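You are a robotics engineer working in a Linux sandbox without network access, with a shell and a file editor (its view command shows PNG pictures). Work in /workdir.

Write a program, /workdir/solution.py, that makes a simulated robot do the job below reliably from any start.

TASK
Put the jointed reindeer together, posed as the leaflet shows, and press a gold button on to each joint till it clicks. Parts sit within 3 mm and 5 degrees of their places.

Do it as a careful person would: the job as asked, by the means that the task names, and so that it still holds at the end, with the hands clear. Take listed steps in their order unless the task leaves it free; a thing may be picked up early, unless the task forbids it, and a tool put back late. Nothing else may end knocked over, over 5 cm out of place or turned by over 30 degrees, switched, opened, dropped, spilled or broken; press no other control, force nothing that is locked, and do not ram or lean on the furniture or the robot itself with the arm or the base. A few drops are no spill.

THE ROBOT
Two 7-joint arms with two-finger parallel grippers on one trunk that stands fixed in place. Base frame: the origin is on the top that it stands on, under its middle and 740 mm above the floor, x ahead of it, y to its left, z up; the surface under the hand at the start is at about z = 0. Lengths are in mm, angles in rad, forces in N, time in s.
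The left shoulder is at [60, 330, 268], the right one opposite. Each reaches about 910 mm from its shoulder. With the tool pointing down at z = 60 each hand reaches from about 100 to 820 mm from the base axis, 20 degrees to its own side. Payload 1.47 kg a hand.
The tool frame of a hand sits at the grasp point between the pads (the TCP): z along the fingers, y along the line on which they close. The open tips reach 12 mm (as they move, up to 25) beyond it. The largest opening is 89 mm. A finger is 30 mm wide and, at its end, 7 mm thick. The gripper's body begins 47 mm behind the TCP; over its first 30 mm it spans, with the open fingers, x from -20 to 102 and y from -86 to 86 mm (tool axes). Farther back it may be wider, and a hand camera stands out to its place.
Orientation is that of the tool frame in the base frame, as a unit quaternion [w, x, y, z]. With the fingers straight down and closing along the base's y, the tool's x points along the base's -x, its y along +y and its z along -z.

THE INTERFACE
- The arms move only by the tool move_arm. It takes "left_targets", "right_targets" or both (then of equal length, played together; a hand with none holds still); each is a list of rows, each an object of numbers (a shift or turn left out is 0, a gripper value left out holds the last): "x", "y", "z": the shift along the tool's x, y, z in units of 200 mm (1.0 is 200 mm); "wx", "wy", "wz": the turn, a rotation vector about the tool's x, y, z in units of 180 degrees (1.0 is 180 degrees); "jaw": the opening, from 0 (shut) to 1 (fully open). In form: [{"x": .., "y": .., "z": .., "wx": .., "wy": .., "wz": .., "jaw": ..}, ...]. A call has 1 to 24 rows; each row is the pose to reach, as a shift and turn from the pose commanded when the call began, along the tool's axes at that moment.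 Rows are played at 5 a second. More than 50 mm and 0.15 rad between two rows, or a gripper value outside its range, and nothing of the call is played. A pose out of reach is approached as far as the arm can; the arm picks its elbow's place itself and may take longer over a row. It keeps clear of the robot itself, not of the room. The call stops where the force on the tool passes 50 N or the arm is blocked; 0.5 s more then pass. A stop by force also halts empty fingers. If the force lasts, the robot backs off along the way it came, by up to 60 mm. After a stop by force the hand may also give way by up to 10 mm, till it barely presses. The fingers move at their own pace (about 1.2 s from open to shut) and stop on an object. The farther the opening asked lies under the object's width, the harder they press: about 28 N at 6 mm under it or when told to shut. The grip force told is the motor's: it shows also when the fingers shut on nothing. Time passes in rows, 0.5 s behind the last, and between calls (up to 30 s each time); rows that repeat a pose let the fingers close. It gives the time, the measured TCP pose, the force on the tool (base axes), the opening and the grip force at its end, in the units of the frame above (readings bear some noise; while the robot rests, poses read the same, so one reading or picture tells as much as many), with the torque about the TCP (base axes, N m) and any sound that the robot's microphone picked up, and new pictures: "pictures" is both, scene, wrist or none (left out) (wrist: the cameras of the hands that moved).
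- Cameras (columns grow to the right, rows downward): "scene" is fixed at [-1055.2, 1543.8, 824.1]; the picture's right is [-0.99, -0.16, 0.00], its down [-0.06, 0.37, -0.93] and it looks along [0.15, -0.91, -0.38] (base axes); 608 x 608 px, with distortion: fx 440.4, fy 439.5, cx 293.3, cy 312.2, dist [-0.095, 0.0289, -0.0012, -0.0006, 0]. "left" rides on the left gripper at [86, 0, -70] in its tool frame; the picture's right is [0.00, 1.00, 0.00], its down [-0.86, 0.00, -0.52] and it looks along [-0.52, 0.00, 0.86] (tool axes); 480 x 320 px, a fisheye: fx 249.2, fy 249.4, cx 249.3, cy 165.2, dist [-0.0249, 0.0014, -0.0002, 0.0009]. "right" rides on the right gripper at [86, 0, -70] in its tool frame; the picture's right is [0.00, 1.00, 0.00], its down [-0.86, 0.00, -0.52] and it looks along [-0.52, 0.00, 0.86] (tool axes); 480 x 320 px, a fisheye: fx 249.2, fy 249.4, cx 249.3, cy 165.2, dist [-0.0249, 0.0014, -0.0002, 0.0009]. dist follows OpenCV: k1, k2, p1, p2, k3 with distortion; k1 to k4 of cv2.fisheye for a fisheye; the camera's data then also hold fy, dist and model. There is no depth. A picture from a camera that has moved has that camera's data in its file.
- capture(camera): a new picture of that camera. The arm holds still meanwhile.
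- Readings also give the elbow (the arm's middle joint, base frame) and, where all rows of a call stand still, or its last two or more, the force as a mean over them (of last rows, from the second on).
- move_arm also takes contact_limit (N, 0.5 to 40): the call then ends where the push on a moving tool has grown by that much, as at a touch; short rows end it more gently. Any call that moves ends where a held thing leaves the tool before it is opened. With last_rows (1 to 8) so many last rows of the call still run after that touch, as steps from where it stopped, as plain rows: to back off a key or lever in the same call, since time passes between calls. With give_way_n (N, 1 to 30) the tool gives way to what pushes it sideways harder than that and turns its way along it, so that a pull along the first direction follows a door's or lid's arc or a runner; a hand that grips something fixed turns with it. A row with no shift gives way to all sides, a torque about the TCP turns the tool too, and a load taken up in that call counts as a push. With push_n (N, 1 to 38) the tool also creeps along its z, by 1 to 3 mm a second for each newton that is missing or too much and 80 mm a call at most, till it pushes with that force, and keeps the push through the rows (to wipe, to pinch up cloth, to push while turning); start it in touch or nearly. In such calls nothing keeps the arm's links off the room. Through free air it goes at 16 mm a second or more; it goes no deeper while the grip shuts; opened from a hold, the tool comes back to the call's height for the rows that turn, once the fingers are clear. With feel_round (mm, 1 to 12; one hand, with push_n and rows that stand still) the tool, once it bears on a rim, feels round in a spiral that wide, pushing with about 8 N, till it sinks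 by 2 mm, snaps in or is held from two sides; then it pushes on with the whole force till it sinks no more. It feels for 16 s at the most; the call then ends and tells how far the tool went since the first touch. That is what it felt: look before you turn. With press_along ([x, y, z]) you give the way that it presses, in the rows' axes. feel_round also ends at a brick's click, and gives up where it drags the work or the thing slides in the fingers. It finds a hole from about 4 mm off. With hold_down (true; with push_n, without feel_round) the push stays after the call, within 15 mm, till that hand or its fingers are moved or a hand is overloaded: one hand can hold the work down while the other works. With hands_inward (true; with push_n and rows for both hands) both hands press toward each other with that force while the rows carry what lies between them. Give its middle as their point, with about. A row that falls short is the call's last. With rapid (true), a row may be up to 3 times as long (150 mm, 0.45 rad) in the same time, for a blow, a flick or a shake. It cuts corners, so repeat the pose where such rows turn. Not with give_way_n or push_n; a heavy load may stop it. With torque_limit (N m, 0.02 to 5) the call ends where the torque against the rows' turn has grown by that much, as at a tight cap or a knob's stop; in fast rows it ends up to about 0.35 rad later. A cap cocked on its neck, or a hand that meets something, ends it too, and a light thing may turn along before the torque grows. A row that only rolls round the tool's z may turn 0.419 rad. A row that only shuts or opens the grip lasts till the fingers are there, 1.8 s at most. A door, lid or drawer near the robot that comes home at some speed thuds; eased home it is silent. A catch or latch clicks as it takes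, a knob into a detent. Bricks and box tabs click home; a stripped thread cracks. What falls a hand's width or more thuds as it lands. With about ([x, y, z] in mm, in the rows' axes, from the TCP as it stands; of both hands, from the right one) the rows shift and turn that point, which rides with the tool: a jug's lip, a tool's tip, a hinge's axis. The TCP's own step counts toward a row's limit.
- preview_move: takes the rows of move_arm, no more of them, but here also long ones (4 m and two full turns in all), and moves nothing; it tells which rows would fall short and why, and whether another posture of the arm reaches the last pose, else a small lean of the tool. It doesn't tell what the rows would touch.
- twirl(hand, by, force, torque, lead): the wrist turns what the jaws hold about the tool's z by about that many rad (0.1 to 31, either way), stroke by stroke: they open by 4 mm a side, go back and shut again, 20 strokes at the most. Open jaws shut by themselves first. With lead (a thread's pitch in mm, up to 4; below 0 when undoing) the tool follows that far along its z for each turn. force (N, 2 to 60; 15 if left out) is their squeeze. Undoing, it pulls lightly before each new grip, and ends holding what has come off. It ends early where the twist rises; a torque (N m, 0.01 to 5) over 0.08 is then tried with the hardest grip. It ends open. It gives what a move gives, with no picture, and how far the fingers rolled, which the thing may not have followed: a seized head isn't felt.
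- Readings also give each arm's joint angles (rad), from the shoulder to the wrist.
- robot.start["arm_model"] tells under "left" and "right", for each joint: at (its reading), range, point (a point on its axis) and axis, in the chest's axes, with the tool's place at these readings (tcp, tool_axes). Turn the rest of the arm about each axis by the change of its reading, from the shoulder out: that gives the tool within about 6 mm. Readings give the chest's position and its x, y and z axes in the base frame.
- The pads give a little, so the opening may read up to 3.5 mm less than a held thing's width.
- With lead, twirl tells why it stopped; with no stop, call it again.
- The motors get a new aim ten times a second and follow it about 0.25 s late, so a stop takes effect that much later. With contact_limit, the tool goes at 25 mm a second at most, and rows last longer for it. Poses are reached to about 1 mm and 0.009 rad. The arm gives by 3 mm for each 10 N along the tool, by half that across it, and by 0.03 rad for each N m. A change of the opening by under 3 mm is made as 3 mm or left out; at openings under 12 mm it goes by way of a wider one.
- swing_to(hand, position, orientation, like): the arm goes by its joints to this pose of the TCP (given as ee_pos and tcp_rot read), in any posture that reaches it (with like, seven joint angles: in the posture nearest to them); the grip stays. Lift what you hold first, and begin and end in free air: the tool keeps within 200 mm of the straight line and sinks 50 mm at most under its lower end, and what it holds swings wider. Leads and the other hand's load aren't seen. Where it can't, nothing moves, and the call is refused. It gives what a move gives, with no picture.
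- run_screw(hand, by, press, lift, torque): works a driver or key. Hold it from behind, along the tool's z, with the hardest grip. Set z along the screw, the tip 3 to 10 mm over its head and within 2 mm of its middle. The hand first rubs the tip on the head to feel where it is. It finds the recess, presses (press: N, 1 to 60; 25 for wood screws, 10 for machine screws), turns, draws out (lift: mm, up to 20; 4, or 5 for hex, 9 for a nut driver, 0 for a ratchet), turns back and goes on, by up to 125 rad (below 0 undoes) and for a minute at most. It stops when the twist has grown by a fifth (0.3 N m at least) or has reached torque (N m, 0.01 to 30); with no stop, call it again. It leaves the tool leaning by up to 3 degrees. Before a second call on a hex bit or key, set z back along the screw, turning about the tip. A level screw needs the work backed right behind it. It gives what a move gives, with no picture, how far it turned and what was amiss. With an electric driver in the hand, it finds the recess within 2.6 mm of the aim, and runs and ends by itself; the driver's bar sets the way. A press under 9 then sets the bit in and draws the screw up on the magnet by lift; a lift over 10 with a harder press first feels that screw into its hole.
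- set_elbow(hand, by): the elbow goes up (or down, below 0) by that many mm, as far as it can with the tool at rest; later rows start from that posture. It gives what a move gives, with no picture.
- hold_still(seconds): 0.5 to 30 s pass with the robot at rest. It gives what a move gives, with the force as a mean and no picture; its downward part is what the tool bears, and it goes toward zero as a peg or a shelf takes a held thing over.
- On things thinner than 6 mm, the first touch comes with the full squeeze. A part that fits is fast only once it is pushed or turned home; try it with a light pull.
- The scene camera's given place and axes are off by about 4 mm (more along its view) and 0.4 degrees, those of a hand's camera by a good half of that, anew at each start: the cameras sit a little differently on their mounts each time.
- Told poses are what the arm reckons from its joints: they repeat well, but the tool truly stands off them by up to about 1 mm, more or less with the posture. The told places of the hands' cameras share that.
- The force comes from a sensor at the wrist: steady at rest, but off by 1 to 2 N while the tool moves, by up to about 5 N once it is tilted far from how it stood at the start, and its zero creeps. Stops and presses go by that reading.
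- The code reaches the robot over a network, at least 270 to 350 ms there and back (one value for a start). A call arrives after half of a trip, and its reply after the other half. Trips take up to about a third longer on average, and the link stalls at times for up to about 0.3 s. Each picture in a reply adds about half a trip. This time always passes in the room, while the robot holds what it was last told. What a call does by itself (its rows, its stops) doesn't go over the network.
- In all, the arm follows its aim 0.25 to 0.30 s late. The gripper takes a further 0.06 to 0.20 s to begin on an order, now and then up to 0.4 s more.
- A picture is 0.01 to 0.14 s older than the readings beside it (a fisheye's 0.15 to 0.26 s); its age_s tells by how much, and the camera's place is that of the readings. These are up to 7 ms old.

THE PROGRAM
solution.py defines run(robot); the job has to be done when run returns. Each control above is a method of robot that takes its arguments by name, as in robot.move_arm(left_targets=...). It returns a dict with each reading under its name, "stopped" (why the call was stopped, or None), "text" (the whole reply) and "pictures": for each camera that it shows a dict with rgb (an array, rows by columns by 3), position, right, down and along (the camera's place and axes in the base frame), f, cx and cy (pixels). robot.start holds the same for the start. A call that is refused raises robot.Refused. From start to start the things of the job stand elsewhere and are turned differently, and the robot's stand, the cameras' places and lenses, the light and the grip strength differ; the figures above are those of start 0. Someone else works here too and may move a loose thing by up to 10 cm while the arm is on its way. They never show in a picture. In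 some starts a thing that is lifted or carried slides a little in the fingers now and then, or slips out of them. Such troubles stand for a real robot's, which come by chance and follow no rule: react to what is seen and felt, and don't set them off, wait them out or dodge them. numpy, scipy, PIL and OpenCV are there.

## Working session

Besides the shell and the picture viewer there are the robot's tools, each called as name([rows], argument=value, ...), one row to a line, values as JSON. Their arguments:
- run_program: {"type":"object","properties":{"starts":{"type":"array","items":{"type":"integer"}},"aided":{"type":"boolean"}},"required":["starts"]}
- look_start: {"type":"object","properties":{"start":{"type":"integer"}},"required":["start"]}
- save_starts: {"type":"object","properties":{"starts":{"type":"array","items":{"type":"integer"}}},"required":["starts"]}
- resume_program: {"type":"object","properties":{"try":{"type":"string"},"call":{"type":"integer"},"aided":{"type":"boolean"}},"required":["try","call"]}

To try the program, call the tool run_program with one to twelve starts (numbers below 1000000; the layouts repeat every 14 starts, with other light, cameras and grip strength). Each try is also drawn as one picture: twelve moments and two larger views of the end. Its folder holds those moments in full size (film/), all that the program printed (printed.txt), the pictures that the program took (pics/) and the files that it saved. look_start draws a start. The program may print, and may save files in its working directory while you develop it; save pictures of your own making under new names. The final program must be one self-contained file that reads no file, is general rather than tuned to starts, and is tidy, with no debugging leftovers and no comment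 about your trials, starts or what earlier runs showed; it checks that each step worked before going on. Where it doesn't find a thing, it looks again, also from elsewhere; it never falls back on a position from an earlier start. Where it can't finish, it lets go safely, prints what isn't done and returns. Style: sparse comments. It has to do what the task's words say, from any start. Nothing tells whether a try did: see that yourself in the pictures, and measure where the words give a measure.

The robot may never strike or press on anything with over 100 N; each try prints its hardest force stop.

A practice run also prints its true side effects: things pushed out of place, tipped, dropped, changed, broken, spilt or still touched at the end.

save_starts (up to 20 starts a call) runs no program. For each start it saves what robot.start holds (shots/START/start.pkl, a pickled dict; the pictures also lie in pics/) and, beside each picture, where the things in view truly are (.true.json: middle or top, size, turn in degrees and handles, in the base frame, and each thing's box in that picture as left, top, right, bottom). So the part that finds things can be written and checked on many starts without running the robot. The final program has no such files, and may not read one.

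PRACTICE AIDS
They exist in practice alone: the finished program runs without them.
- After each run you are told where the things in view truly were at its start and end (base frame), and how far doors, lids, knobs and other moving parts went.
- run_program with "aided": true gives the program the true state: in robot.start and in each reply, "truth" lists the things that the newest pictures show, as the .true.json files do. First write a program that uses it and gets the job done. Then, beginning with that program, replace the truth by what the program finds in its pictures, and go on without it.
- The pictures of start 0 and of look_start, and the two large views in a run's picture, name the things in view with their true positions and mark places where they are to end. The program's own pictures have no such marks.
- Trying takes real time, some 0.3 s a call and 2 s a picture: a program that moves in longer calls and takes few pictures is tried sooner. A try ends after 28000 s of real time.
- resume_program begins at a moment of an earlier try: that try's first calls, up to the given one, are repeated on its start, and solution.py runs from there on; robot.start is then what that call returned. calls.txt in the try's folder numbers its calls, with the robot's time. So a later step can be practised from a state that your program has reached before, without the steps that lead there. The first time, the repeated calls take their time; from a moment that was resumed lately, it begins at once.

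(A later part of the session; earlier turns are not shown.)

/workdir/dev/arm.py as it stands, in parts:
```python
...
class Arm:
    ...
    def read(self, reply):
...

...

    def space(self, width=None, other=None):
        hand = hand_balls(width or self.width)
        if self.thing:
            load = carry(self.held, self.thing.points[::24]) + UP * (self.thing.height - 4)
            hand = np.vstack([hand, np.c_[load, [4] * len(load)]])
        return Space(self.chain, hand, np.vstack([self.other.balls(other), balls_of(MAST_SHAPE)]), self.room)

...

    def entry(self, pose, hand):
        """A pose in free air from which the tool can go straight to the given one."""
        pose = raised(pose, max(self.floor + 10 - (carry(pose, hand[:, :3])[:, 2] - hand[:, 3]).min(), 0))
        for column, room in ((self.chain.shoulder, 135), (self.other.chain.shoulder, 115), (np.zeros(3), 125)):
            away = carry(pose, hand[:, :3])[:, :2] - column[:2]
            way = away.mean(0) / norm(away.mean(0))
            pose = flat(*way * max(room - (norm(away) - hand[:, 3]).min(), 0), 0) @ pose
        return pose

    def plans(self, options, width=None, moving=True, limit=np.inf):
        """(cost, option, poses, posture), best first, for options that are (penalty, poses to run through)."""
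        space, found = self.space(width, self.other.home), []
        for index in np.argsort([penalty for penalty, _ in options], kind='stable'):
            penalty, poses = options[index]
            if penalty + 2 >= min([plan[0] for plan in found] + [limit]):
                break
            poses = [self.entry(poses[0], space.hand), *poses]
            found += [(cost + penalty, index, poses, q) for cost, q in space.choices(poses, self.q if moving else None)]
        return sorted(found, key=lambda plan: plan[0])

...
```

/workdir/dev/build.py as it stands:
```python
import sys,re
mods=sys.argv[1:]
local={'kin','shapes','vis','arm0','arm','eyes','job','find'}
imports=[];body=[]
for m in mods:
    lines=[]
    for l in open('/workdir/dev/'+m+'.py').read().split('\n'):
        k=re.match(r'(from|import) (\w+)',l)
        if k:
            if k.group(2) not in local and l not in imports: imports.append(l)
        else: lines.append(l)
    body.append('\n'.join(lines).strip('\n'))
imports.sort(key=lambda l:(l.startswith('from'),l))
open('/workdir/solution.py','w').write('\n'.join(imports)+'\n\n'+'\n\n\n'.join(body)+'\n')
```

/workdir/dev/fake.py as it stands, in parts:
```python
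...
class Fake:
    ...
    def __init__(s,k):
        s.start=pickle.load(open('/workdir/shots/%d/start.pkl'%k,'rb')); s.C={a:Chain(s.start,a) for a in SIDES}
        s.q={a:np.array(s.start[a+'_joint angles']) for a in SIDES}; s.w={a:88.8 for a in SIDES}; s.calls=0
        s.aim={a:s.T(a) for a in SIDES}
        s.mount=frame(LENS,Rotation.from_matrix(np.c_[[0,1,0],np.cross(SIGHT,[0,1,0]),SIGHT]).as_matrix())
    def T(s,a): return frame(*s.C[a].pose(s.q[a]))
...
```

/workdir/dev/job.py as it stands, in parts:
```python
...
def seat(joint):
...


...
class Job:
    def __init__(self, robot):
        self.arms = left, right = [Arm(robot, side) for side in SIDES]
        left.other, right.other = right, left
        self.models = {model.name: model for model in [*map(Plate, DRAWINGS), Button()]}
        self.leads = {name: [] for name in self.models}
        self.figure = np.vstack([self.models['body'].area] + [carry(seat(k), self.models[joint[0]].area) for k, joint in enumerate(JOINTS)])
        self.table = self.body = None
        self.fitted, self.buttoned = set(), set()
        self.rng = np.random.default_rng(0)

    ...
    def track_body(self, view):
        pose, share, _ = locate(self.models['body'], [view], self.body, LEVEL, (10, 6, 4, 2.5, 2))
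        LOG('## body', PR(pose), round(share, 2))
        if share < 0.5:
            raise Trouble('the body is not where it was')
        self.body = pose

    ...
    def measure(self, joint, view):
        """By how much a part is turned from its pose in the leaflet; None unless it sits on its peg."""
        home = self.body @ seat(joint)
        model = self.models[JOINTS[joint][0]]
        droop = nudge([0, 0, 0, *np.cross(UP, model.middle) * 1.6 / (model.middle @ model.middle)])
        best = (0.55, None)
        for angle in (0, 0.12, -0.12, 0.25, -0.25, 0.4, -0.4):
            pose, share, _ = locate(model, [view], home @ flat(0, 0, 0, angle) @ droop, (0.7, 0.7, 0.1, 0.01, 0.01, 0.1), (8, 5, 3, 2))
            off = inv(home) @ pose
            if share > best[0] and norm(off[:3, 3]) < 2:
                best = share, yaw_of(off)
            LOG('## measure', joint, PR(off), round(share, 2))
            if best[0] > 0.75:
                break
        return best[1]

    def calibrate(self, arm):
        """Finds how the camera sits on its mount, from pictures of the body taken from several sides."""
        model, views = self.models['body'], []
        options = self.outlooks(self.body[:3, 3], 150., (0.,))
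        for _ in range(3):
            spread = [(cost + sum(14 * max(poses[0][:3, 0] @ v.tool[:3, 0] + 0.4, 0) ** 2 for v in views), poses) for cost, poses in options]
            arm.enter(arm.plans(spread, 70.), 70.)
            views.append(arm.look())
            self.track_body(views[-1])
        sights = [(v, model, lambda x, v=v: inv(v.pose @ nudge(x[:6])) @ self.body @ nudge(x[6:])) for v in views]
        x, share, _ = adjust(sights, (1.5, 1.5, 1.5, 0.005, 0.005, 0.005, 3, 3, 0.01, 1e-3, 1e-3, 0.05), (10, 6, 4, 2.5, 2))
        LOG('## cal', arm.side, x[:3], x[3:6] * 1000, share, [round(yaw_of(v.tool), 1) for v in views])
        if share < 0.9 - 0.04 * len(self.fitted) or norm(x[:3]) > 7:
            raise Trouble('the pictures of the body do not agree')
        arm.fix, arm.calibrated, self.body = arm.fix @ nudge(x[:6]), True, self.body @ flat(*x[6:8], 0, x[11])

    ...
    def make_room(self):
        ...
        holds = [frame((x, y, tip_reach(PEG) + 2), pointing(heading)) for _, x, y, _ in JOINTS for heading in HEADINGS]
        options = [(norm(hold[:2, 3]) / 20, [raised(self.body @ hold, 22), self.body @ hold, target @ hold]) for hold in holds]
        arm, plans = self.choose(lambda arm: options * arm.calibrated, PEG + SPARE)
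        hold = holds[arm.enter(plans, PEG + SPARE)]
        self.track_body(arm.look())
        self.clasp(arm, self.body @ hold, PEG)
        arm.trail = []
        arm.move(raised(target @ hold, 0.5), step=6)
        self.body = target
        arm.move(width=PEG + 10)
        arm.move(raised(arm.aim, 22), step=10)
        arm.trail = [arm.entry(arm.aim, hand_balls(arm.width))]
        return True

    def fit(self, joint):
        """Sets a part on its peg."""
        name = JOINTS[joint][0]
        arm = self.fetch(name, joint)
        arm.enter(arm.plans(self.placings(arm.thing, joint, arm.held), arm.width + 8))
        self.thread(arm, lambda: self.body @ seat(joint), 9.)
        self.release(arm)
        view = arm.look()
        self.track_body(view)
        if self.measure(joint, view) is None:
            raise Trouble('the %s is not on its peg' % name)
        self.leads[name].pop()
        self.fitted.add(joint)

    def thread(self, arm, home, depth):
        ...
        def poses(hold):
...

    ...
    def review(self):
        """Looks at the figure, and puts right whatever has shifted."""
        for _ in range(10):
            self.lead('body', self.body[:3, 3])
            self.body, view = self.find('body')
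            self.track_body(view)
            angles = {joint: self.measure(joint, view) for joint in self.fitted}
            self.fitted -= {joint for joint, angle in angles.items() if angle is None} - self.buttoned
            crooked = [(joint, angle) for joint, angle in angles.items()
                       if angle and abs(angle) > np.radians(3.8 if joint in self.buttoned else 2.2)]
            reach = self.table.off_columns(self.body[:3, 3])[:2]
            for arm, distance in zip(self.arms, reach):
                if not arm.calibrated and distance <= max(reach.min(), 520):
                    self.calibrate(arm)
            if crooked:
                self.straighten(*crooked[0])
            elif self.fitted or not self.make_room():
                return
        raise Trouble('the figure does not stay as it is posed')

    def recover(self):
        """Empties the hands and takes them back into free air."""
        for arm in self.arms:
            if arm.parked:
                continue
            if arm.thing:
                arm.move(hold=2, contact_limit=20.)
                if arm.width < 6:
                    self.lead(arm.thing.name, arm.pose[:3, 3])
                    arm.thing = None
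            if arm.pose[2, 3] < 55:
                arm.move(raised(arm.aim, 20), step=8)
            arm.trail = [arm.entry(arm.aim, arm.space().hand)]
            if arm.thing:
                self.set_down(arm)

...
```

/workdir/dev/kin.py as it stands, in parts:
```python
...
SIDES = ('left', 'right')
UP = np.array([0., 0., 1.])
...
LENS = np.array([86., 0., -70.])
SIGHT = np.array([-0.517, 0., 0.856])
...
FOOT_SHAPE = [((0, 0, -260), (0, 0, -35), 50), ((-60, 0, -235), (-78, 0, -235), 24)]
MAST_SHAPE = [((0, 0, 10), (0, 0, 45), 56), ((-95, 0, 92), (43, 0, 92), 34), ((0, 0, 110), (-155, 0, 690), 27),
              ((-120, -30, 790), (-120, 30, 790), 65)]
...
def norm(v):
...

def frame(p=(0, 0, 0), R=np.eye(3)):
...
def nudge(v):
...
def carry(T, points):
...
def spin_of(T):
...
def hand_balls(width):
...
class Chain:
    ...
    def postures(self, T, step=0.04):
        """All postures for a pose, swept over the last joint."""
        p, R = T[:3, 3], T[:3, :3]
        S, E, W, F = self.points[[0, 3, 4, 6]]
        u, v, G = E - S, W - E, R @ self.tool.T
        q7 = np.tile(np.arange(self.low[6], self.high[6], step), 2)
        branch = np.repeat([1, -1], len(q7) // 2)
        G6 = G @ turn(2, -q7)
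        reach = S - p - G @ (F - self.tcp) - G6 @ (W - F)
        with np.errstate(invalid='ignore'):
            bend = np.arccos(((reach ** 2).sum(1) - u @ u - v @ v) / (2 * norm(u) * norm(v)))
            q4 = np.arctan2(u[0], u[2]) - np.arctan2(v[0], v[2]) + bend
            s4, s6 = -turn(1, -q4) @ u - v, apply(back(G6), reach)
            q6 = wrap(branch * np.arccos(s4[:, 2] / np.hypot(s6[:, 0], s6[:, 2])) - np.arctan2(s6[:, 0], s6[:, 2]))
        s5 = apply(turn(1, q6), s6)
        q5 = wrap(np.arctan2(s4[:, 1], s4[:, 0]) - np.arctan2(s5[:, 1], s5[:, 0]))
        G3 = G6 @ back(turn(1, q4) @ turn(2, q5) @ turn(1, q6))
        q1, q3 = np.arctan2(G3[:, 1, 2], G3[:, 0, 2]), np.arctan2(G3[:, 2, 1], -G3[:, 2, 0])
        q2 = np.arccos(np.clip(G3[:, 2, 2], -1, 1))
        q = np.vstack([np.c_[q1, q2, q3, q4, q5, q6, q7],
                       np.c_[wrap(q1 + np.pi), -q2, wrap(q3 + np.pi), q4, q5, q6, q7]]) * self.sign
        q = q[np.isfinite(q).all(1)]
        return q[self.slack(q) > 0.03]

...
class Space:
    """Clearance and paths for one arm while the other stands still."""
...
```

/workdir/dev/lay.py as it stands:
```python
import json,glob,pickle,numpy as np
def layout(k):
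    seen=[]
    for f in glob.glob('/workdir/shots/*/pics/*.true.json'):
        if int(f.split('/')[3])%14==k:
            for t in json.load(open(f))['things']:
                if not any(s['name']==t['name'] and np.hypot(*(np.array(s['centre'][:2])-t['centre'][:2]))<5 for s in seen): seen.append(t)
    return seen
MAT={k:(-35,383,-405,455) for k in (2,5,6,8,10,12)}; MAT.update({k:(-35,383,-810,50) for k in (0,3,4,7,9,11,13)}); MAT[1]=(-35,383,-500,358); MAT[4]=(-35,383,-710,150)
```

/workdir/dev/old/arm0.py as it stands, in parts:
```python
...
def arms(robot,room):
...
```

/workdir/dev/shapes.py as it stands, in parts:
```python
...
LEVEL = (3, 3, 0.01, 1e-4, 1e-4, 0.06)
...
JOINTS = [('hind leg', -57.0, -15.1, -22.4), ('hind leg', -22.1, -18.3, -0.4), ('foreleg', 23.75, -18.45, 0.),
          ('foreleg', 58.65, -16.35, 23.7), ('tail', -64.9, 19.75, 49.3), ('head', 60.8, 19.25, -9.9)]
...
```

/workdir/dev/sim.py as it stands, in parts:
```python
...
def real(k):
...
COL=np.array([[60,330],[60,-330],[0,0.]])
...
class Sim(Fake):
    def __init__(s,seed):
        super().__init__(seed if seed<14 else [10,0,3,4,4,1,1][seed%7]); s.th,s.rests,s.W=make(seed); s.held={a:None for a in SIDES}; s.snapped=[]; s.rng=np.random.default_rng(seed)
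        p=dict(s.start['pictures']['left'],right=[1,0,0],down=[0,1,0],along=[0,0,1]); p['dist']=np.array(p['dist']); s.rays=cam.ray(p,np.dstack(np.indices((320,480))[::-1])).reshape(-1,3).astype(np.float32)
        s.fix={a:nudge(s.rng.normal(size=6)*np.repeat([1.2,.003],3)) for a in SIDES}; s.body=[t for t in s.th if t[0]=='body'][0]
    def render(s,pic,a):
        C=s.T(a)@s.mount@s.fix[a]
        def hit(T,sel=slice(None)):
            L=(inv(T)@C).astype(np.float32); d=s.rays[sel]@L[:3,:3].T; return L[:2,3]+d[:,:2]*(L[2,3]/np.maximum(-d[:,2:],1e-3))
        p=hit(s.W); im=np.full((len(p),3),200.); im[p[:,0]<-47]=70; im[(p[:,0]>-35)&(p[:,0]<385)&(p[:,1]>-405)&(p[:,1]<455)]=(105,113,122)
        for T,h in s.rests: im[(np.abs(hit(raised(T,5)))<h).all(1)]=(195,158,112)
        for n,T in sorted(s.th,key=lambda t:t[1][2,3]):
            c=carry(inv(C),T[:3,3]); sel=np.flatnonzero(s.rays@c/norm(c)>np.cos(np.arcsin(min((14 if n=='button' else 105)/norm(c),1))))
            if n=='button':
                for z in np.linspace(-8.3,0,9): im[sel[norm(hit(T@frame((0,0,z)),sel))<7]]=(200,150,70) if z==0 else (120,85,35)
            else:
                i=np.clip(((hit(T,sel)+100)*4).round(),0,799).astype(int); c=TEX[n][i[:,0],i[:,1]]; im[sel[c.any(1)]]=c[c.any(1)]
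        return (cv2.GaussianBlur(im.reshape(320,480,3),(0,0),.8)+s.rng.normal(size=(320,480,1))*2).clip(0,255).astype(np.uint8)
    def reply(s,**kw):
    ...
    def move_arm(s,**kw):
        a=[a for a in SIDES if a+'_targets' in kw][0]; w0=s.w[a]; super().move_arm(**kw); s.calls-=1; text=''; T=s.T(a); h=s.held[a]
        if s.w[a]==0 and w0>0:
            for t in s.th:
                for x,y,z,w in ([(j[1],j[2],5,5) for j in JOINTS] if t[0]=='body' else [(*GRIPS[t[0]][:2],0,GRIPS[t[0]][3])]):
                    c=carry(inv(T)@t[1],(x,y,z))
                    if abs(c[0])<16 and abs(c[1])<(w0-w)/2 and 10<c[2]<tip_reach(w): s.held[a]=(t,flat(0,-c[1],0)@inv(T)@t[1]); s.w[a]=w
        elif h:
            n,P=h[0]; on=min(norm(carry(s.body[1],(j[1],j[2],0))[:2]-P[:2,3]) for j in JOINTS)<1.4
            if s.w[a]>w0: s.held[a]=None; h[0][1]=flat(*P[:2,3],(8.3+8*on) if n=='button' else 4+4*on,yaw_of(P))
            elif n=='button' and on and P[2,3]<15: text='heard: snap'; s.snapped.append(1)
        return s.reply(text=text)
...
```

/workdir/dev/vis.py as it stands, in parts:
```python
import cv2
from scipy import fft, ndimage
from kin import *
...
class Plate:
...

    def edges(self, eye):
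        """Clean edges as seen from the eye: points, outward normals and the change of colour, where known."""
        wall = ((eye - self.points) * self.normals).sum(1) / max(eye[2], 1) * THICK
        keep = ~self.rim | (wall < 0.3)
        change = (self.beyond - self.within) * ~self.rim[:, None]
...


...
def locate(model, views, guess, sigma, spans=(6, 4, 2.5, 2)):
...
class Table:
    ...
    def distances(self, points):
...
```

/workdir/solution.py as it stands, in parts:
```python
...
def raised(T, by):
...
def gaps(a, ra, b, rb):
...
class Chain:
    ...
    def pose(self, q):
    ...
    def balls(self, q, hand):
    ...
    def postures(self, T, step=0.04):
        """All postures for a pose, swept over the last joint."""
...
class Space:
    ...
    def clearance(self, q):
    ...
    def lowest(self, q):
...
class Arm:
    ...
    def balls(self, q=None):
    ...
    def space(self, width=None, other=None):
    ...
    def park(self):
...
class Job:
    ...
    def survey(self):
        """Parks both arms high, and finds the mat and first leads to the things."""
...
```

View /tmp/m.png

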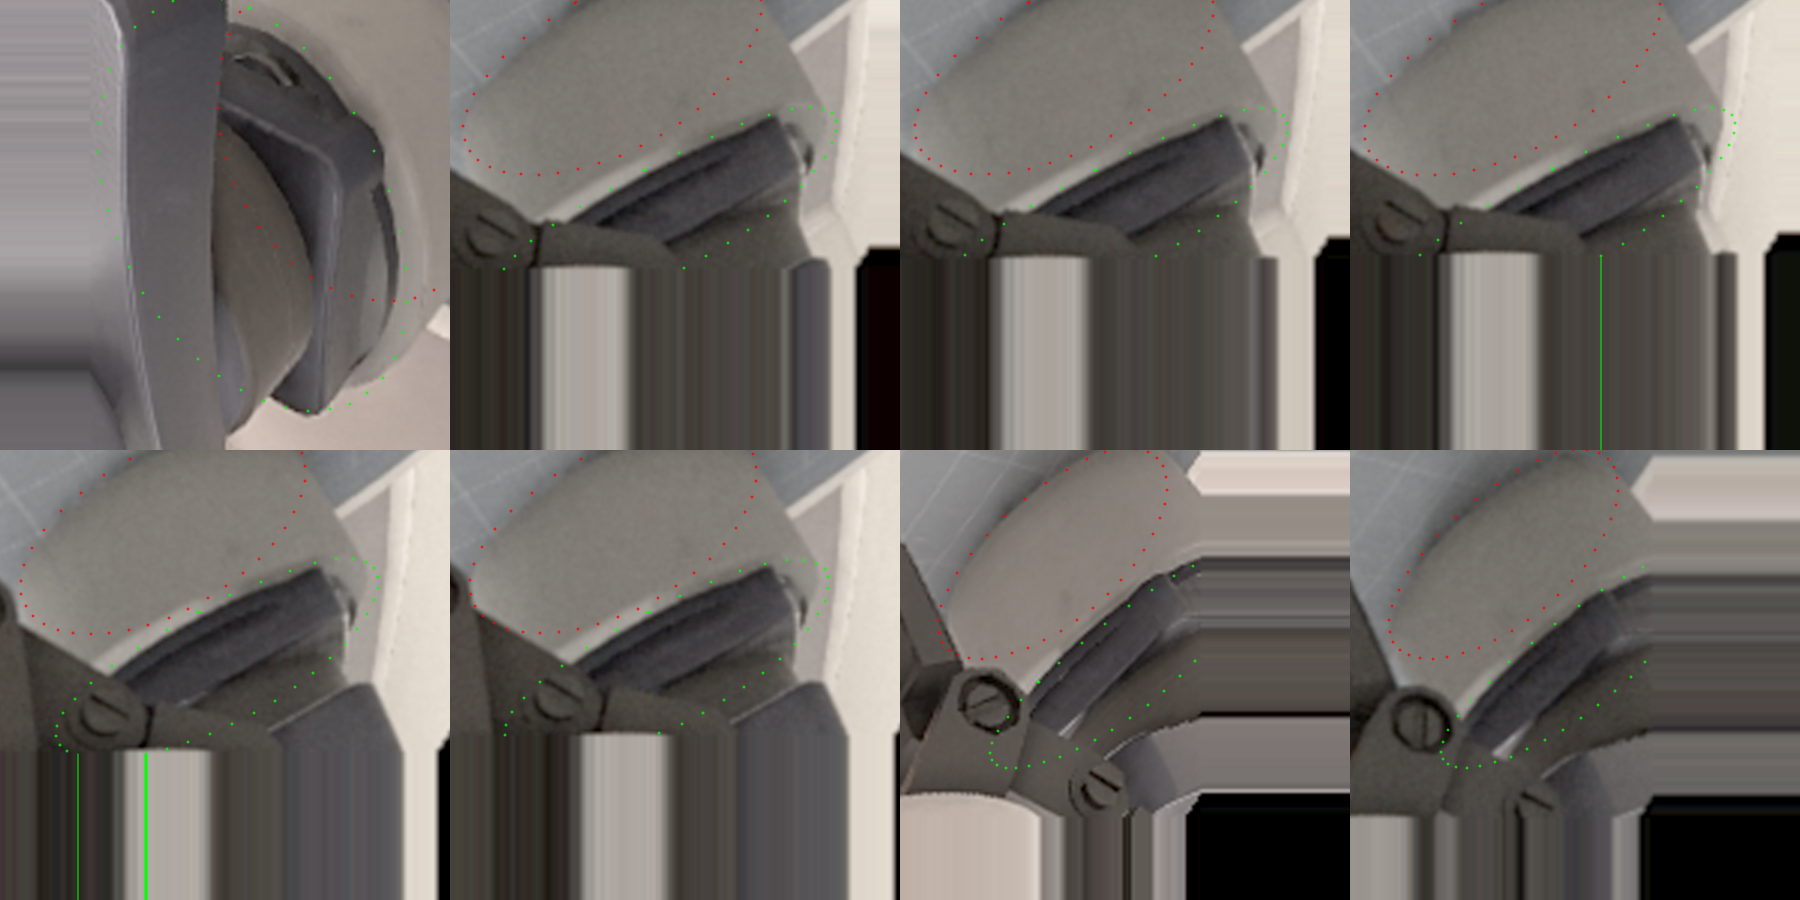

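```bash
cd /workdir/dev; cat > /tmp/t1.py <<'EOF'
import sys; sys.path.insert(0,'/workdir/dev')
import os; os.chdir('/tmp')
from sim import *
S=runpy.run_path('/workdir/solution.py')
r=Sim(10); job=S['Job'](r); job.survey()
arm=job.arms[1]; job.arms[0].park(); sp=arm.space(70)
a=np.array([-2.74,0.58,-2.24,2.72,0.31,0.75,1.01]); b=np.array([0.36,-1.01,-0.23,2.54,-0.14,1.46,-0.37])
q=np.linspace(a,b,20); print(sp.clearance(q).round(), sp.lowest(q).round()); print(arm.chain.pose(q)[0].round()); print(arm.chain.low,arm.chain.high, sp.room.low,sp.room.high)
EOF
python3 /tmp/t1.py
```

```text
[  86.   -2.  -59.  -38.  -22.   82.   82.   73.   55.  -10.  -64. -114. -140. -141. -118.  -75.  -24.   20.   65.   47.] [117.  82.  53.  32.  17.  10.  10.  17.  30.  46.  61.  79. 100. 124. 151. 179. 209. 239. 269. 299.]
[[ 198.  -26.  138.]
 [ 112.  -20.  107.]
 [  27.  -38.   81.]
 [ -48.  -79.   62.]
 [-108. -138.   48.]
 [-148. -210.   41.]
 [-167. -288.   40.]
 [-164. -366.   44.]
 [-140. -438.   54.]
 [-100. -498.   68.]
 [ -46. -543.   86.]
 [  16. -571.  108.]
 [  81. -581.  132.]
 [ 143. -573.  157.]
 [ 199. -550.  184.]
 [ 245. -514.  212.]
 [ 278. -469.  239.]
 [ 298. -419.  267.]
 [ 303. -367.  294.]
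 [ 296. -318.  319.]]
[-3.05 -2.02 -3.05 -0.05 -3.05 -1.66 -3.05] [3.05 2.06 3.05 3.16 3.05 3.11 3.05] [-562. -568.] [618. 612.]
```

```bash
cd /workdir/dev; python3 - <<'EOF'
import re
def sub(f,a,b,n=1):
    s=open(f).read(); assert s.count(a)>=1,(f,a); open(f,'w').write(s.replace(a,b) if n==0 else s.replace(a,b,n))
sub('kin.py',"((0, 0, 10), (0, 0, 45), 56)","((0, 0, 0), (0, 0, 46), 50)")
sub('kin.py',"q4, q5, q6, q7]]) * self.sign\n        q = q[np.isfinite(q).all(1)]","q4, q5, q6, q7]])\n        q = q[np.isfinite(q).all(1) & (np.abs(q[:, 0] + q[:, 2]) < 3.4)] * self.sign")
sub('arm.py',"""+ UP * (self.thing.height - 4)
            hand = np.vstack([hand, np.c_[load, [4] * len(load)]])""","""+ UP * self.thing.height
            hand = np.vstack([hand, np.c_[load, [0] * len(load)]])""")
sub('vis.py',"import cv2\n","import copy\nimport cv2\nfrom scipy.spatial import KDTree\n")
sub('vis.py','''    def edges(self, eye):
        """Clean''','''    def less(self, cover):
        """The same part, without what lies under or next to the given places."""
        rest, tree = copy.copy(self), KDTree(cover)
        for fields in (('points', 'normals', 'within', 'beyond', 'rim'), ('area', 'tint')):
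            keep = tree.query(getattr(self, fields[0]))[0] > 6
            for field in fields:
                setattr(rest, field, getattr(self, field)[keep])
        return rest

    def edges(self, eye):
        """Clean''')
sub('job.py',"""        self.figure = np.vstack([self.models['body'].area] + [carry(seat(k), self.models[joint[0]].area) for k, joint in enumerate(JOINTS)])
""","""        self.trunk, self.limbs = self.models['body'], [carry(seat(k), self.models[joint[0]].area) for k, joint in enumerate(JOINTS)]
        self.figure = np.vstack([self.trunk.area] + self.limbs)
""")
sub('job.py',"""        self.fitted.add(joint)
""","""        self.note_fitted(self.fitted | {joint})

    def note_fitted(self, joints):
        self.fitted = joints
        self.models['body'] = self.trunk.less(np.vstack([self.limbs[k] for k in joints])) if joints else self.trunk
""")
sub('job.py',"""self.fitted -= {joint for joint, angle in angles.items() if angle is None} - self.buttoned""","""self.note_fitted({joint for joint, angle in angles.items() if angle is not None} | self.buttoned)""")
sub('job.py',"""        pose, share, _ = locate(self.models['body'], [view], self.body, LEVEL, (10, 6, 4, 2.5, 2))
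""","""        tries = [locate(self.models['body'], [view], self.body, LEVEL, spans) for spans in ((4, 3, 2), (12, 8, 5, 3, 2))]
        pose, share, _ = max(tries, key=lambda found: found[1])
""")
sub('job.py',"(0.7, 0.7, 0.1, 0.01, 0.01, 0.1), (8, 5, 3, 2))","(0.5, 0.5, 0.2, sag, sag, 0.1), (10, 7, 5, 3, 2))")
sub('job.py',"""        droop = nudge([0, 0, 0, *np.cross(UP, model.middle) * 1.6 / (model.middle @ model.middle)])
""","""        sag = 1.2 / norm(model.middle)
        droop = nudge([0, 0, 0, *np.cross(UP, model.middle) * sag / norm(model.middle)])
""")
EOF
cat > sub.py <<'EOF'
def sub(f,a,b,n=1):
    f='/workdir/dev/'+f; s=open(f).read(); assert s.count(a)>=1,(f,a); assert n==0 or s.count(a)==1,('multi',f,a); open(f,'w').write(s.replace(a,b))
EOF
cat > two.sh <<'EOF'
#!/bin/bash
# two.sh "seeds a" "seeds b"
cd /workdir/dev; python3 build.py kin shapes vis arm dbg0 job
python3 sim.py $1 > /tmp/a.txt 2>&1 &
python3 sim.py $2 > /tmp/b.txt 2>&1; wait; cat /tmp/a.txt /tmp/b.txt | uniq -c
EOF
chmod +x two.sh; sed -i 's/1 and 0//' sim.py; bash two.sh "10 2 5 4" "1 3 6 7"
```

```text
      1 --- seed 10
      1 The reindeer is finished.
      1     calls 468 snaps 12 cpu 73
      1 --- seed 2
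      1 The reindeer is finished.
      1     calls 430 snaps 12 cpu 68
      1 --- seed 5
     11 Trying again: the hind leg is not on its peg
      1 Not done: hind leg, foreleg, foreleg, tail, head, button on the hind leg, button on the hind leg, button on the foreleg, button on the foreleg, button on the tail, button on the head
      1     calls 679 snaps 0 cpu 132
      1 --- seed 4
      8 Trying again: no way there for the right arm
      1 Not done: head, button on the hind leg, button on the hind leg, button on the foreleg, button on the foreleg, button on the tail, button on the head
      1     calls 406 snaps 0 cpu 61
      1 --- seed 1
      1 The reindeer is finished.
      1     calls 423 snaps 12 cpu 57
      1 --- seed 3
      1 The reindeer is finished.
      1     calls 504 snaps 12 cpu 88
      1 --- seed 6
      8 Trying again: the body is not where it was
      1 Not done: hind leg, hind leg, foreleg, foreleg, tail, head, button on the hind leg, button on the hind leg, button on the foreleg, button on the foreleg, button on the tail, button on the head
      1     calls 93 snaps 0 cpu 30
      1 --- seed 7
      8 Trying again: no way there for the right arm
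      1 Not done: head, button on the hind leg, button on the hind leg, button on the foreleg, button on the foreleg, button on the tail, button on the head
      1     calls 460 snaps 0 cpu 81
```

```bash
cd /tmp/fake; for k in 5 4 6 7; do echo "== $k"; grep "## room" $k/log.txt; grep -v "   seen" $k/log.txt | grep -B22 -m1 "TROUBLE" | cut -c1-150 | grep -v " move " ; done
```

```text
== 5
  169 ## room 64.0 24.0 0.0 4.79242637019828 16.0 [231.08 322.27 150.88] stay [296.56]
  174 ## room 48.0 -8.0 -0.24 5.082070008079525 15.620499351813308 [258.81 331.2  198.9 ] stay [24.51]
  177 ## room 32.0 -16.0 -0.36 5.258971367665105 12.994408513698659 [286.98 332.7  223.3 ] stay [24.5]
  180 ## room -16.0 -16.0 0.0 3.2542472332656507 16.97056274847714 [290.17 310.98 207.19] stay [24.5]
  184 ## room 8.0 -16.0 0.0 3.096284793999944 14.422205101855956 [307.88 301.16 216.25] stay [24.5]
  186 ## room -24.0 -24.0 0.0 3.6739433224028923 13.416407864998739 [316.05 268.28 196.63] stay [24.5]
  190 ## room -40.0 0.0 0.24 4.793333333333333 14.422205101855956 [305.32 247.87 153.11] stay [24.5]
  194 ## room 0.0 0.0 0.0 0.0 17.08800749063506 [305.24 247.92 153.1 ] stay [0.]
  199 ## room 48.0 8.0 -0.12 4.602070008079525 14.0 [313.39 278.55 203.02] stay [24.5]
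  202 ## room 32.0 -32.0 -0.36 7.448494466531301 10.0 [360.7  274.96 234.58] stay [24.5]
  205 ## room 0.0 0.0 0.0 24.5 0.0 [360.91 275.02 234.86] stay [24.5]
  209 ## room -96.0 72.0 0.36 10.00415934660566 28.26675672661655 [250.87 287.96 138.37] stay [24.5]
  213 ## room 0.0 -48.0 0.24 11.439571990515358 10.0 [305.37 241.75 132.15] stay [26.56]
  217 ## room 24.0 -8.0 0.0 27.843274042711567 0.0 [320.7  246.3  154.19] stay [28.89]
  220 ## room -24.0 48.0 0.0 6.673219998404262 14.142135623730951 [268.18 277.96 137.35] stay [24.5]
  224 ## room -24.0 48.0 -0.24 22.769761744795996 7.211102550927978 [205.85 320.3  119.47] stay [26.88]
  227 ## room 16.0 -32.0 0.0 10.85214068079233 10.0 [241.26 292.84 130.45] stay [36.24]
  231 ## room 0.0 0.0 0.0 5.331899193923074 12.806248474865697 [241.17 292.93 130.46] stay [5.33]
  235 ## room 24.0 -48.0 0.0 4.2888543819998315 14.422205101855956 [294.61 255.57 155.45] stay [29.6]
  239 ## room 16.0 -16.0 0.0 5.254247233265651 10.0 [315.36 248.14 171.85] stay [24.5]
  242 ## room 56.0 -8.0 -0.36 6.053730840806816 12.649110640673518 [350.52 276.58 225.84] stay [24.5]
  245 ## room 16.0 -16.0 -0.12 9.495388305017727 7.211102550927978 [377.27 276.49 243.27] stay [24.5]
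  248 ## room 0.0 0.0 0.0 4.551349673551344 7.965863989897912 [377.38 276.56 243.44] stay [4.55]
  196 plans [(np.float64(5.8), 0), (np.float64(5.9), 0), (np.float64(6.1), 0), (np.float64(6.1), 0)]
  196 left swing [321. 138.  87.] [ 1.8  -0.49 -0.98  2.81  1.89 -0.31 -1.61] dq 0.0 clr 40 
  196 left swing [268. -12. 127.] [ 1.79 -0.36 -0.81  2.81  0.81  0.11 -0.36] dq 0.0 clr 74 
  196 left swing [168.  40.  62.] [ 1.79 -0.24 -0.63  2.81 -0.27  0.54  0.9 ] dq 0.0 clr 45 
  196    free [0.36 0.84 0.82] yaw -0.0 tilt [ 0.2 -0.1] 0.99
  196 ## held [-0.03 -0.02  0.  ] yaw -0.1 tilt [-0. -0.] 0.98
  196 ## body [211.15 -25.91   4.  ] yaw -80.7 tilt [-0. -0.] 1.0
  196 ## thread 0 0 2.1720476567566038e-05 [-0.  0.]
  196 ## body [211.17 -25.91   4.  ] yaw -80.7 tilt [-0. -0.] 0.98
  196 ## measure 0 [ 1.19  3.85 -0.28] yaw -0.3 tilt [-0.2  2.2] 0.96
  196 ## measure 0 [ 1.18  3.84 -0.28] yaw -0.3 tilt [-0.3  2.2] 0.95
  196 ## measure 0 [ 1.19  3.84 -0.27] yaw -0.3 tilt [-0.1  2.2] 0.95
  196 ## measure 0 [ 0.61  1.82 -0.15] yaw 6.6 tilt [-0.7  5.8] 0.29
  196 ## measure 0 [ 1.2   3.85 -0.27] yaw -0.3 tilt [0.  2.1] 0.97
  196 ## measure 0 [ 0.12  0.7  -0.08] yaw 12.8 tilt [0.8 7.6] 0.23
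  196 ## measure 0 [ 0.48  0.35 -0.04] yaw -12.3 tilt [0.9 4.8] 0.15
  196 ## TROUBLE the hind leg is not on its peg
== 4
  295 ## room 56.0 8.0 -0.48 7.131310322060742 15.107798422155383 [554.93 156.38 295.04] stay [137.]
  301 ## room 40.0 -16.0 -0.36 6.396280312875039 11.143097671524856 [578.23 179.83 347.79] stay [25.33]
  306 ## room 0.0 0.0 0.0 1.0463166368141708 11.10681264095922 [578.25 179.86 347.81] stay [1.05]
  316 ## body [ 309.44 -287.1     4.  ] yaw -105.2 tilt [ 0. -0.] 0.95
  316 ## measure 4 [-0.16  0.53  0.02] yaw 0.3 tilt [-0.1 -0.1] 0.84
  316 plans [(np.float64(4.7), 54), (np.float64(4.8), 54), (np.float64(5.2), 54), (np.float64(5.4), 54)]
  316 right swing [ 362. -295.   72.] [ 2.24 -0.65 -1.72  2.41  2.15 -0.96  0.38] dq 0.0 clr 19 
  316 right swing [ 284. -518.   94.] [ 1.6  -0.58 -1.59  2.75  1.75 -1.15 -0.41] dq 0.0 clr 75 
  317 ## found head 0.97 [ 247.   -533.95   16.  ] yaw -93.0 tilt [-0. -0.]
  317 plans [(np.float64(6.2), 1), (np.float64(6.7), 1), (np.float64(6.9), 1), (np.float64(7.3), 0)]
  317 right swing [ 263. -543.   61.] [ 1.19 -0.71 -1.67  2.44  2.16 -0.9   0.73] dq 0.0 clr 103 
  317 ## pick head [-0.05  0.01  0.  ] yaw -0.1 tilt [0. 0.] 1.0 [ 8.   16.6  21.37] yaw -115.8 tilt [0. 0.]
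  317    free [ 0.25  0.59 -0.58] yaw -0.0 tilt [-0. -0.] 0.99
  317 ## held [-0.16 -0.76 -0.  ] yaw 0.0 tilt [-0. -0.] 0.99
  317 plans []
  317 ## TROUBLE no way there for the right arm
== 6
  150 ## mat [ -32. -404.] [388. 456.] [np.float64(4.3724460234158755), np.float64(5.341794181277977)] 0.3245492289344011
  153 ## leads body [array([211.,  11.])]
  156 ## leads head [array([ 227., -283.])]
  159 ## leads tail [array([ 252., -196.]), array([ 229., -328.])]
  162 ## leads hind leg [array([204., 275.]), array([193., 390.])]
  165 ## leads foreleg [array([202., 218.]), array([197., 330.])]
  166 ## leads button [array([  96., -181.]), array([  91., -256.]), array([ 27., 258.]), array([ 23., -71.]), array([ 77., 191.]), array([ 27., 216.]
  166 plans [(np.float64(8.7), 60), (np.float64(8.7), 60), (np.float64(8.8), 60), (np.float64(8.8), 42)]
  166 right swing [201.  46. 134.] [ 0.95  0.24  0.47  2.06 -0.44  1.35  2.69] dq 0.0 clr 65 
  167 ## found body 0.97 [208.3    9.79   4.  ] yaw -98.2 tilt [-0.  0.]
  167 ## body [208.3    9.79   4.  ] yaw -98.2 tilt [-0.  0.] 1.0
  167 right swing [ 337. -156.  267.] [ 0.6  -0.38  0.15  2.3  -0.26  1.4   1.12] dq 0.0 clr 74 
  167 right swing [ 295. -320.  320.] [ 0.24 -0.99 -0.17  2.54 -0.08  1.45 -0.45] dq 0.0 clr 69 
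  167 plans [(np.float64(2.3), 20), (np.float64(2.4), 20), (np.float64(2.4), 20), (np.float64(2.4), 20)]
  167 left swing [204.  17.  62.] [ 1.16 -0.09 -0.02  2.69 -0.    0.53  0.09] dq 0.0 clr 48 
  167 ## body [209.7    9.91   4.  ] yaw -98.1 tilt [0. 0.] 0.42
  167 ## TROUBLE the body is not where it was
== 7
  200 ## room 88.0 -24.0 0.0 5.687800622185457 18.973665961010276 [664.71 161.36 386.36] stay [540.]
  207 ## room 8.0 88.0 0.0 5.558976879066265 13.523291354710295 [582.21 162.23 324.78] stay [24.65]
  212 ## room 0.0 0.0 0.0 0.12900174085504454 13.416407864998739 [582.13 162.21 324.73] stay [0.13]
  237 plans [(np.float64(3.0), 18), (np.float64(3.1), 12), (np.float64(3.1), 18), (np.float64(3.2), 12)]
  237 right swing [  51. -621.   95.] [-1.73  0.04  0.1   2.4   0.03  1.21 -2.65] dq 0.0 clr 110 
  237 right swing [ 322. -643.   94.] [-1.67  0.43  0.71  2.02  0.03  1.24 -2.53] dq 0.0 clr 33 
  238 plans [(np.float64(0.5), 12), (np.float64(0.7), 12), (np.float64(0.8), 12), (np.float64(1.1), 12)]
  238 right swing [ 157. -728.   94.] [-2.16  0.43  0.73  2.03  0.05  1.22 -2.49] dq 0.0 clr 89 
  239 ## found head 0.97 [ 140.54 -671.61   16.  ] yaw -98.0 tilt [-0. -0.]
  239 plans [(np.float64(5.2), 1), (np.float64(5.5), 1), (np.float64(5.5), 1), (np.float64(6.1), 1)]
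  239 right swing [ 156. -682.   61.] [-2.04 -0.03  0.74  2.62  0.04  0.54  2.4 ] dq 0.0 clr 83 
  239 ## pick head [-0.05 -0.1  -0.  ] yaw -0.0 tilt [-0. -0.] 1.0 [ 8.   16.6  21.37] yaw -115.8 tilt [0. 0.]
  239    free [ 0.16  0.3  -0.38] yaw 0.0 tilt [0.1 0.1] 1.0
  239 ## held [ 0.78  1.18 -0.  ] yaw 0.1 tilt [-0. -0.] 1.0
  239 plans []
  239 ## TROUBLE no way there for the right arm
```

```bash
cd /workdir/dev; python3 - <<'EOF'
from sub import sub
sub('arm.py','''    def space(self, width=None, other=None):
        hand = hand_balls(width or self.width)
        if self.thing:
            load = carry(self.held, self.thing.points[::24]) + UP * self.thing.height
            hand = np.vstack([hand, np.c_[load, [0] * len(load)]])
        return Space(''','''    def loaded(self, width):
        """The hand's shape with what it holds."""
        load = carry(self.held, self.thing.points[::24] - UP * self.thing.height) if self.thing else np.zeros((0, 3))
        return np.vstack([hand_balls(width), np.c_[load, [0] * len(load)]])

    def space(self, hand=None, other=None):
        hand = self.loaded(self.width) if hand is None else hand
        return Space(''')
sub('arm.py',"def plans(self, options, width=None,","def plans(self, options, width,")
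sub('arm.py',"self.space(width, self.other.home), []","self.space(hand_balls(width), self.other.home), []")
sub('arm.py',"self.entry(poses[0], space.hand)","self.entry(poses[0], width)")
sub('arm.py','''    def entry(self, pose, hand):
        """A pose in free air from which the tool can go straight to the given one."""
''','''    def entry(self, pose, width):
        """A pose in free air from which the tool can go straight to the given one."""
        hand = self.loaded(width)
''')
sub('job.py',"arm.entry(arm.aim, hand_balls(arm.width))","arm.entry(arm.aim, arm.width)")
sub('job.py',"arm.entry(arm.aim, arm.space().hand)","arm.entry(arm.aim, arm.width)")
sub('job.py',"""        self.body = target
""","""        self.body, table.taken = target, table.taken & (table.distances(own) > 8)
""")
sub('job.py',"""            self.track_body(views[-1])
""","")
sub('job.py',"1e-3, 1e-3, 0.05), (10, 6, 4, 2.5, 2))","1e-3, 1e-3, 0.05), (16, 12, 9, 6, 4, 2.5, 2))")
sub('sim.py',"            if s.w[a]>w0: s.held","            if s.w[a]>w0: print('release',n,'%.2f'%min(norm(carry(s.body[1],(j[1],j[2],0))[:2]-P[:2,3]) for j in JOINTS),file=s.log,flush=True); s.held")
sub('sim.py',"s.body=[t for t in s.th if t[0]=='body'][0]","s.body=[t for t in s.th if t[0]=='body'][0]; s.log=open('sim.txt','w'); print([(a,f[:3,3].round(2),(spin_of(f)*1000).round(1)) for a,f in s.fix.items()],file=s.log)")
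EOF
bash two.sh "5 4" "6 7"; cd /tmp/fake; for k in 5 4 6 7; do head -1 $k/sim.txt; grep "## cal\|## room" $k/log.txt | cut -c1-100; tail -n +2 $k/sim.txt | awk '{printf "%s ",$NF}'; echo; done
```

```text
      1 --- seed 5
      9 Trying again: the hind leg is not on its peg
      1 Not done: hind leg, foreleg, foreleg, tail, head, button on the hind leg, button on the hind leg, button on the foreleg, button on the foreleg, button on the tail, button on the head
      1     calls 382 snaps 0 cpu 63
      1 --- seed 4
      8 Trying again: out of reach
      1 Not done: button on the hind leg, button on the hind leg, button on the foreleg, button on the foreleg, button on the head
      1     calls 324 snaps 2 cpu 70
      1 --- seed 6
     11 Trying again: the hind leg is not on its peg
      1 Trying again: the foreleg is not on its peg
      8 Trying again: out of reach
      1 Not done: button on the hind leg, button on the hind leg, button on the foreleg, button on the foreleg, button on the head
      1     calls 752 snaps 2 cpu 132
      1 --- seed 7
      1 The reindeer is finished.
      1     calls 458 snaps 12 cpu 69
[('left', array([-0.96, -1.59, -0.3 ]), array([1.3, 3.4, 0.3])), ('right', array([-0.66, -0.94,  0.9 ]), array([ 4.9,  0.8, -3.7]))]
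   23 ## cal left [-0.75 -1.47 -0.31] [1.78 2.06 2.01] 0.9983277591973244 [np.float64(0.5), np.float
   24 ## cal right [-0.63 -1.02  0.87] [ 4.34  0.51 -3.34] 0.9991582491582491 [np.float64(0.5), np.f
   26 ## room 64.0 24.0 0.0 4.792460147618607 16.0 [231.08 322.27 150.88] stay [296.6]
   30 ## room 0.0 0.0 0.0 0.014151736365379362 16.0 [231.03 322.3  150.87] stay [0.01]
   36 ## room 24.0 -56.0 0.0 4.530872828230375 14.142135623730951 [291.06 285.25 153.53] stay [24.51
   39 ## room 0.0 0.0 0.0 0.0 14.0 [290.92 285.23 153.36] stay [0.]
28.69 2.53 28.69 1.17 2.50 2.52 2.51 2.52 2.51 2.51 2.51 2.51 
[('left', array([-0.78, -0.21,  2.  ]), array([ 2. , -4.9, -0. ])), ('right', array([-0.75,  0.18, -1.93]), array([0.7, 0.7, 4.7]))]
   86 ## cal right [-0.73  0.2  -1.93] [0.82 0.64 4.58] 0.9992565055762082 [np.float64(-2.6), np.flo
   88 ## room 56.0 8.0 -0.48 7.131472371022706 15.110181201714568 [554.93 156.38 295.04] stay [137.]
   94 ## room 0.0 0.0 0.0 0.8262668951664717 15.130039998628831 [554.91 156.38 295.03] stay [0.83]
28.69 0.72 0.70 0.61 0.64 0.71 0.71 0.71 
[('left', array([ 1.26,  2.13, -3.06]), array([-0.4,  3. ,  4.1])), ('right', array([0.78, 1.8 , 0.35]), array([ 1.7,  0.5, -3.2]))]
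   23 ## cal left [ 1.18  2.03 -3.08] [-1.03  3.71  1.13] 0.9991909385113269 [np.float64(-1.0), np.f
   23 ## cal right [0.88 1.75 0.34] [ 1.31 -0.16 -1.04] 1.0 [np.float64(2.1), np.float64(0.0), np.fl
   26 ## room 0.0 0.0 0.0 0.4605617081258266 34.0 [263.63 286.   145.56] stay [0.46]
   30 ## room 56.0 0.0 0.0 4.366666666666667 16.0 [291.24 306.97 201.56] stay [24.96]
   34 ## room 24.0 -24.0 -0.12 4.111370849898476 14.0 [327.22 301.02 225.03] stay [24.5]
   37 ## room 0.0 0.0 0.0 0.0 14.0 [327.4  300.94 224.88] stay [0.]
   42 ## room -16.0 -32.0 0.24 4.652569587999888 15.231546211727817 [342.8  262.02 216.71] stay [24.
   45 ## room 0.0 0.0 0.0 0.04257247250441628 13.416407864998739 [342.75 262.04 216.69] stay [0.04]
   49 ## room 40.0 -8.0 -0.24 16.16726269445955 4.47213595499958 [373.75 282.12 255.39] stay [24.5]
   52 ## room 0.0 0.0 0.0 24.5 0.0 [373.67 281.99 255.24] stay [24.5]
   57 ## room -120.0 104.0 0.36 24.071829141418675 14.422205101855956 [224.34 311.95 136.02] stay [2
   61 ## room 0.0 0.0 0.0 2.8087738864070655 14.422205101855956 [224.34 312.01 136.1 ] stay [2.81]
1.54 28.69 28.69 1.52 28.69 1.55 28.69 1.53 28.69 0.69 1.54 1.53 1.50 1.55 1.53 1.53 1.56 0.78 0.71 1.51 1.55 1.49 0.47 0.67 
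[('left', array([ 0.  ,  0.36, -0.33]), array([-2.7, -1.4, -3. ])), ('right', array([ 0.07,  1.61, -0.59]), array([-1.9,  1.5,  1.1]))]
  153 ## cal right [ 0.09  1.67 -0.58] [-1.42  1.45  0.39] 0.9981684981684982 [np.float64(2.1), np.f
  156 ## room 88.0 -24.0 0.0 5.688531692365942 17.08800749063506 [664.74 161.35 386.38] stay [539.76
  161 ## room 0.0 0.0 0.0 0.14566448989975206 17.88854381999832 [664.72 161.38 386.36] stay [0.15]
28.69 1.35 1.34 1.33 1.73 1.30 1.35 109.69 1.37 1.38 1.33 1.34 1.36 1.35 
```

```bash
cd /workdir/dev; python3 - <<'EOF'
from sub import sub
sub('fake.py',"s.mount=frame(LENS,Rotation.from_matrix(np.c_[[0,1,0],np.cross(SIGHT,[0,1,0]),SIGHT]).as_matrix())","s.mount={a:inv(s.T(a))@frame(p['position'],Rotation.from_matrix(np.c_[p['right'],p['down'],p['along']]).as_matrix()) for a in SIDES for p in [s.start['pictures'][a]]}; s.start.update({k:v for k,v in Fake.reply(s).items() if k!='pictures'})")
sub('fake.py',"@s.mount\n","@s.mount[camera]\n")
sub('sim.py',"@s.mount@","@s.mount[a]@")
EOF
grep -B1 -m1 "out of reach" /tmp/fake/4/log.txt; cat > /tmp/t3.py <<'EOF'
import sys; sys.path.insert(0,'/workdir/dev')
import os; os.chdir('/tmp')
from sim import *
for k in range(14):
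    th,_,_=real(k); print(k,sorted([(int(norm(COL-T[:2,3]).min()),'LRM'[norm(COL-T[:2,3]).argmin()],*map(int,T[:2,3])) for n,T in th if n=='button']))
EOF
python3 /tmp/t3.py
```

```text
  111 ## found button 0.96 [ 19.96 -73.04   8.3 ] yaw 0.0 tilt [-0. -0.]
  111 ## TROUBLE out of reach
0 [(126, 'R', 93, -208), (168, 'R', 48, -162), (170, 'M', -19, -169), (231, 'R', 18, -558), (260, 'R', 32, -589), (298, 'R', 14, -625)]
1 [(261, 'R', 288, -201), (288, 'M', 288, 18), (311, 'R', 371, -349), (315, 'R', 331, -169), (329, 'M', 312, 105), (367, 'L', 368, 130)]
2 [(103, 'M', -20, 102), (105, 'L', 78, 226), (147, 'M', 39, 142), (154, 'M', 53, -145), (168, 'R', 113, -170), (187, 'M', 134, -131)]
3 [(88, 'M', 8, -88), (121, 'R', -3, -226), (132, 'M', -7, -132), (199, 'R', 9, -523), (279, 'R', 96, -607), (334, 'R', 105, -661)]
4 [(75, 'M', 20, -73), (121, 'R', 101, -216), (156, 'R', 48, -486), (165, 'M', 110, -124), (172, 'R', 92, -500), (260, 'R', 148, -575)]
5 [(85, 'L', 37, 248), (107, 'M', -17, -106), (116, 'L', 78, 215), (129, 'R', 74, -201), (148, 'L', 72, 182), (163, 'M', 89, -137)]
6 [(77, 'M', 20, -75), (78, 'R', 90, -257), (80, 'L', 25, 257), (120, 'L', 25, 215), (141, 'L', 71, 189), (152, 'R', 95, -182)]
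7 [(111, 'M', 6, -111), (112, 'R', -13, -244), (135, 'R', 23, -200), (146, 'R', 31, -474), (213, 'R', 176, -509), (241, 'R', -7, -562)]
8 [(81, 'R', 21, -259), (117, 'M', 13, 117), (120, 'R', 9, -221), (132, 'M', 70, -113), (163, 'M', 4, 163), (190, 'L', 157, 166)]
9 [(152, 'R', -6, -467), (155, 'R', -15, -194), (283, 'R', -7, -605), (326, 'R', 80, -656)]
10 [(109, 'R', 75, -222), (116, 'L', 164, 278), (118, 'L', 140, 242), (124, 'L', 27, 210), (134, 'M', 32, -131), (154, 'R', 47, -176)]
11 [(139, 'R', -11, -210), (145, 'R', 126, -460), (196, 'R', -13, -512), (280, 'R', 150, -596)]
12 [(111, 'L', 34, 222), (121, 'R', 77, -210), (123, 'R', 33, -209), (146, 'L', -5, 199), (148, 'L', 78, 183), (158, 'M', -7, -158)]
13 [(106, 'R', 9, -237), (124, 'R', 114, -218), (184, 'R', 8, -507), (191, 'R', 86, -520), (335, 'R', 17, -663)]
```

```bash
cd /workdir/dev; cat > /tmp/t1.py <<'EOF'
import sys; sys.path.insert(0,'/workdir/dev')
import os; os.chdir('/tmp')
from sim import *
S=runpy.run_path('/workdir/solution.py')
r=Sim(4); job=S['Job'](r); job.survey()
m=job.models['button']; arm=job.arms[1]; sp=arm.space(hand_balls(27),arm.other.home)
pose=frame((20,-73,8.3))
for lean,bite in [(0,0),(-.25,8),(.3,8),(-.42,7),(.6,5),(.9,4)]:
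  best=[]
  for h in np.linspace(0,6.28,24,endpoint=False):
    T=pose@S['grip'](m,h,lean,bite); q=arm.chain.postures(T)
    if not len(q): continue
    c=sp.clearance(q); qq=q[c.argmax()]
    cc,rr,link=arm.chain.balls(qq,sp.hand)
    g=gaps(cc,rr,sp.fixed[:,:3],sp.fixed[:,3]); i,j=np.unravel_index(g[link>1].argmin(),g[link>1].shape)
    pl=arm.plans([(0,[raised(T,22),T])],27,False)
    best.append((c.max().round(1),round(h,2),round(pl[0][0],1) if pl else None,g[link>1].min().round()-12,cc[link>1][i].round(),rr[link>1][i],link[link>1][i],sp.fixed[j].round()))
  print(lean)
  for b in sorted(best,key=lambda b:-b[0])[:3]: print('   ',*b)
EOF
python3 /tmp/t1.py
```

```text
0
    -10.0 4.71 None -10.0 [ 20. -73. 112.] 40.0 7 [15.  0. 92. 34.]
    -10.0 4.97 None -10.0 [ 20. -73. 112.] 40.0 7 [15.  0. 92. 34.]
    -12.8 4.45 None -13.0 [-10. -65.  55.] 17.0 7 [ 0.  0. 46. 50.]
-0.25
    -2.4 4.97 None -2.0 [  2. -67.  13.] 8.0 7 [ 0.  0. 23. 50.]
    -6.4 5.23 None -6.0 [ 28. -56.  13.] 8.0 7 [ 0.  0. 23. 50.]
    -6.6 4.71 None -7.0 [  5. -62.  13.] 8.0 7 [ 0.  0. 23. 50.]
0.3
    -11.8 2.62 None -12.0 [ 44. -50.  55.] 17.0 7 [ 0.  0. 46. 50.]
    -20.1 2.88 None -20.0 [ 37. -45.  55.] 17.0 7 [ 0.  0. 46. 50.]
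    -20.5 0.78 None -20.0 [ -9. -57.  55.] 17.0 7 [ 0.  0. 46. 50.]
-0.42
    -1.5 4.97 None -2.0 [  3. -68.  16.] 8.0 7 [ 0.  0. 23. 50.]
    -5.5 5.23 None -5.0 [ 29. -57.  16.] 8.0 7 [ 0.  0. 23. 50.]
    -5.7 4.71 None -6.0 [  5. -64.  16.] 8.0 7 [ 0.  0. 23. 50.]
0.6
    -3.6 1.83 None -4.0 [ 14. -51. 142.] 20.0 7 [ -6.   0. 133.  27.]
    -4.8 2.09 None -5.0 [ 29. -58.  19.] 8.0 7 [ 0.  0. 23. 50.]
    -5.0 1.57 None -5.0 [  5. -65.  19.] 8.0 7 [ 0.  0. 23. 50.]
0.9
    -3.9 2.36 None -4.0 [ 29. -60.  22.] 8.0 7 [ 0.  0. 23. 50.]
    -4.1 1.31 None -4.0 [  6. -66.  22.] 8.0 7 [ 0.  0. 23. 50.]
    -4.3 2.09 None 0.0 [ 32. -62.  22.] 8.0 7 [ 0.  0. 23. 50.]
```

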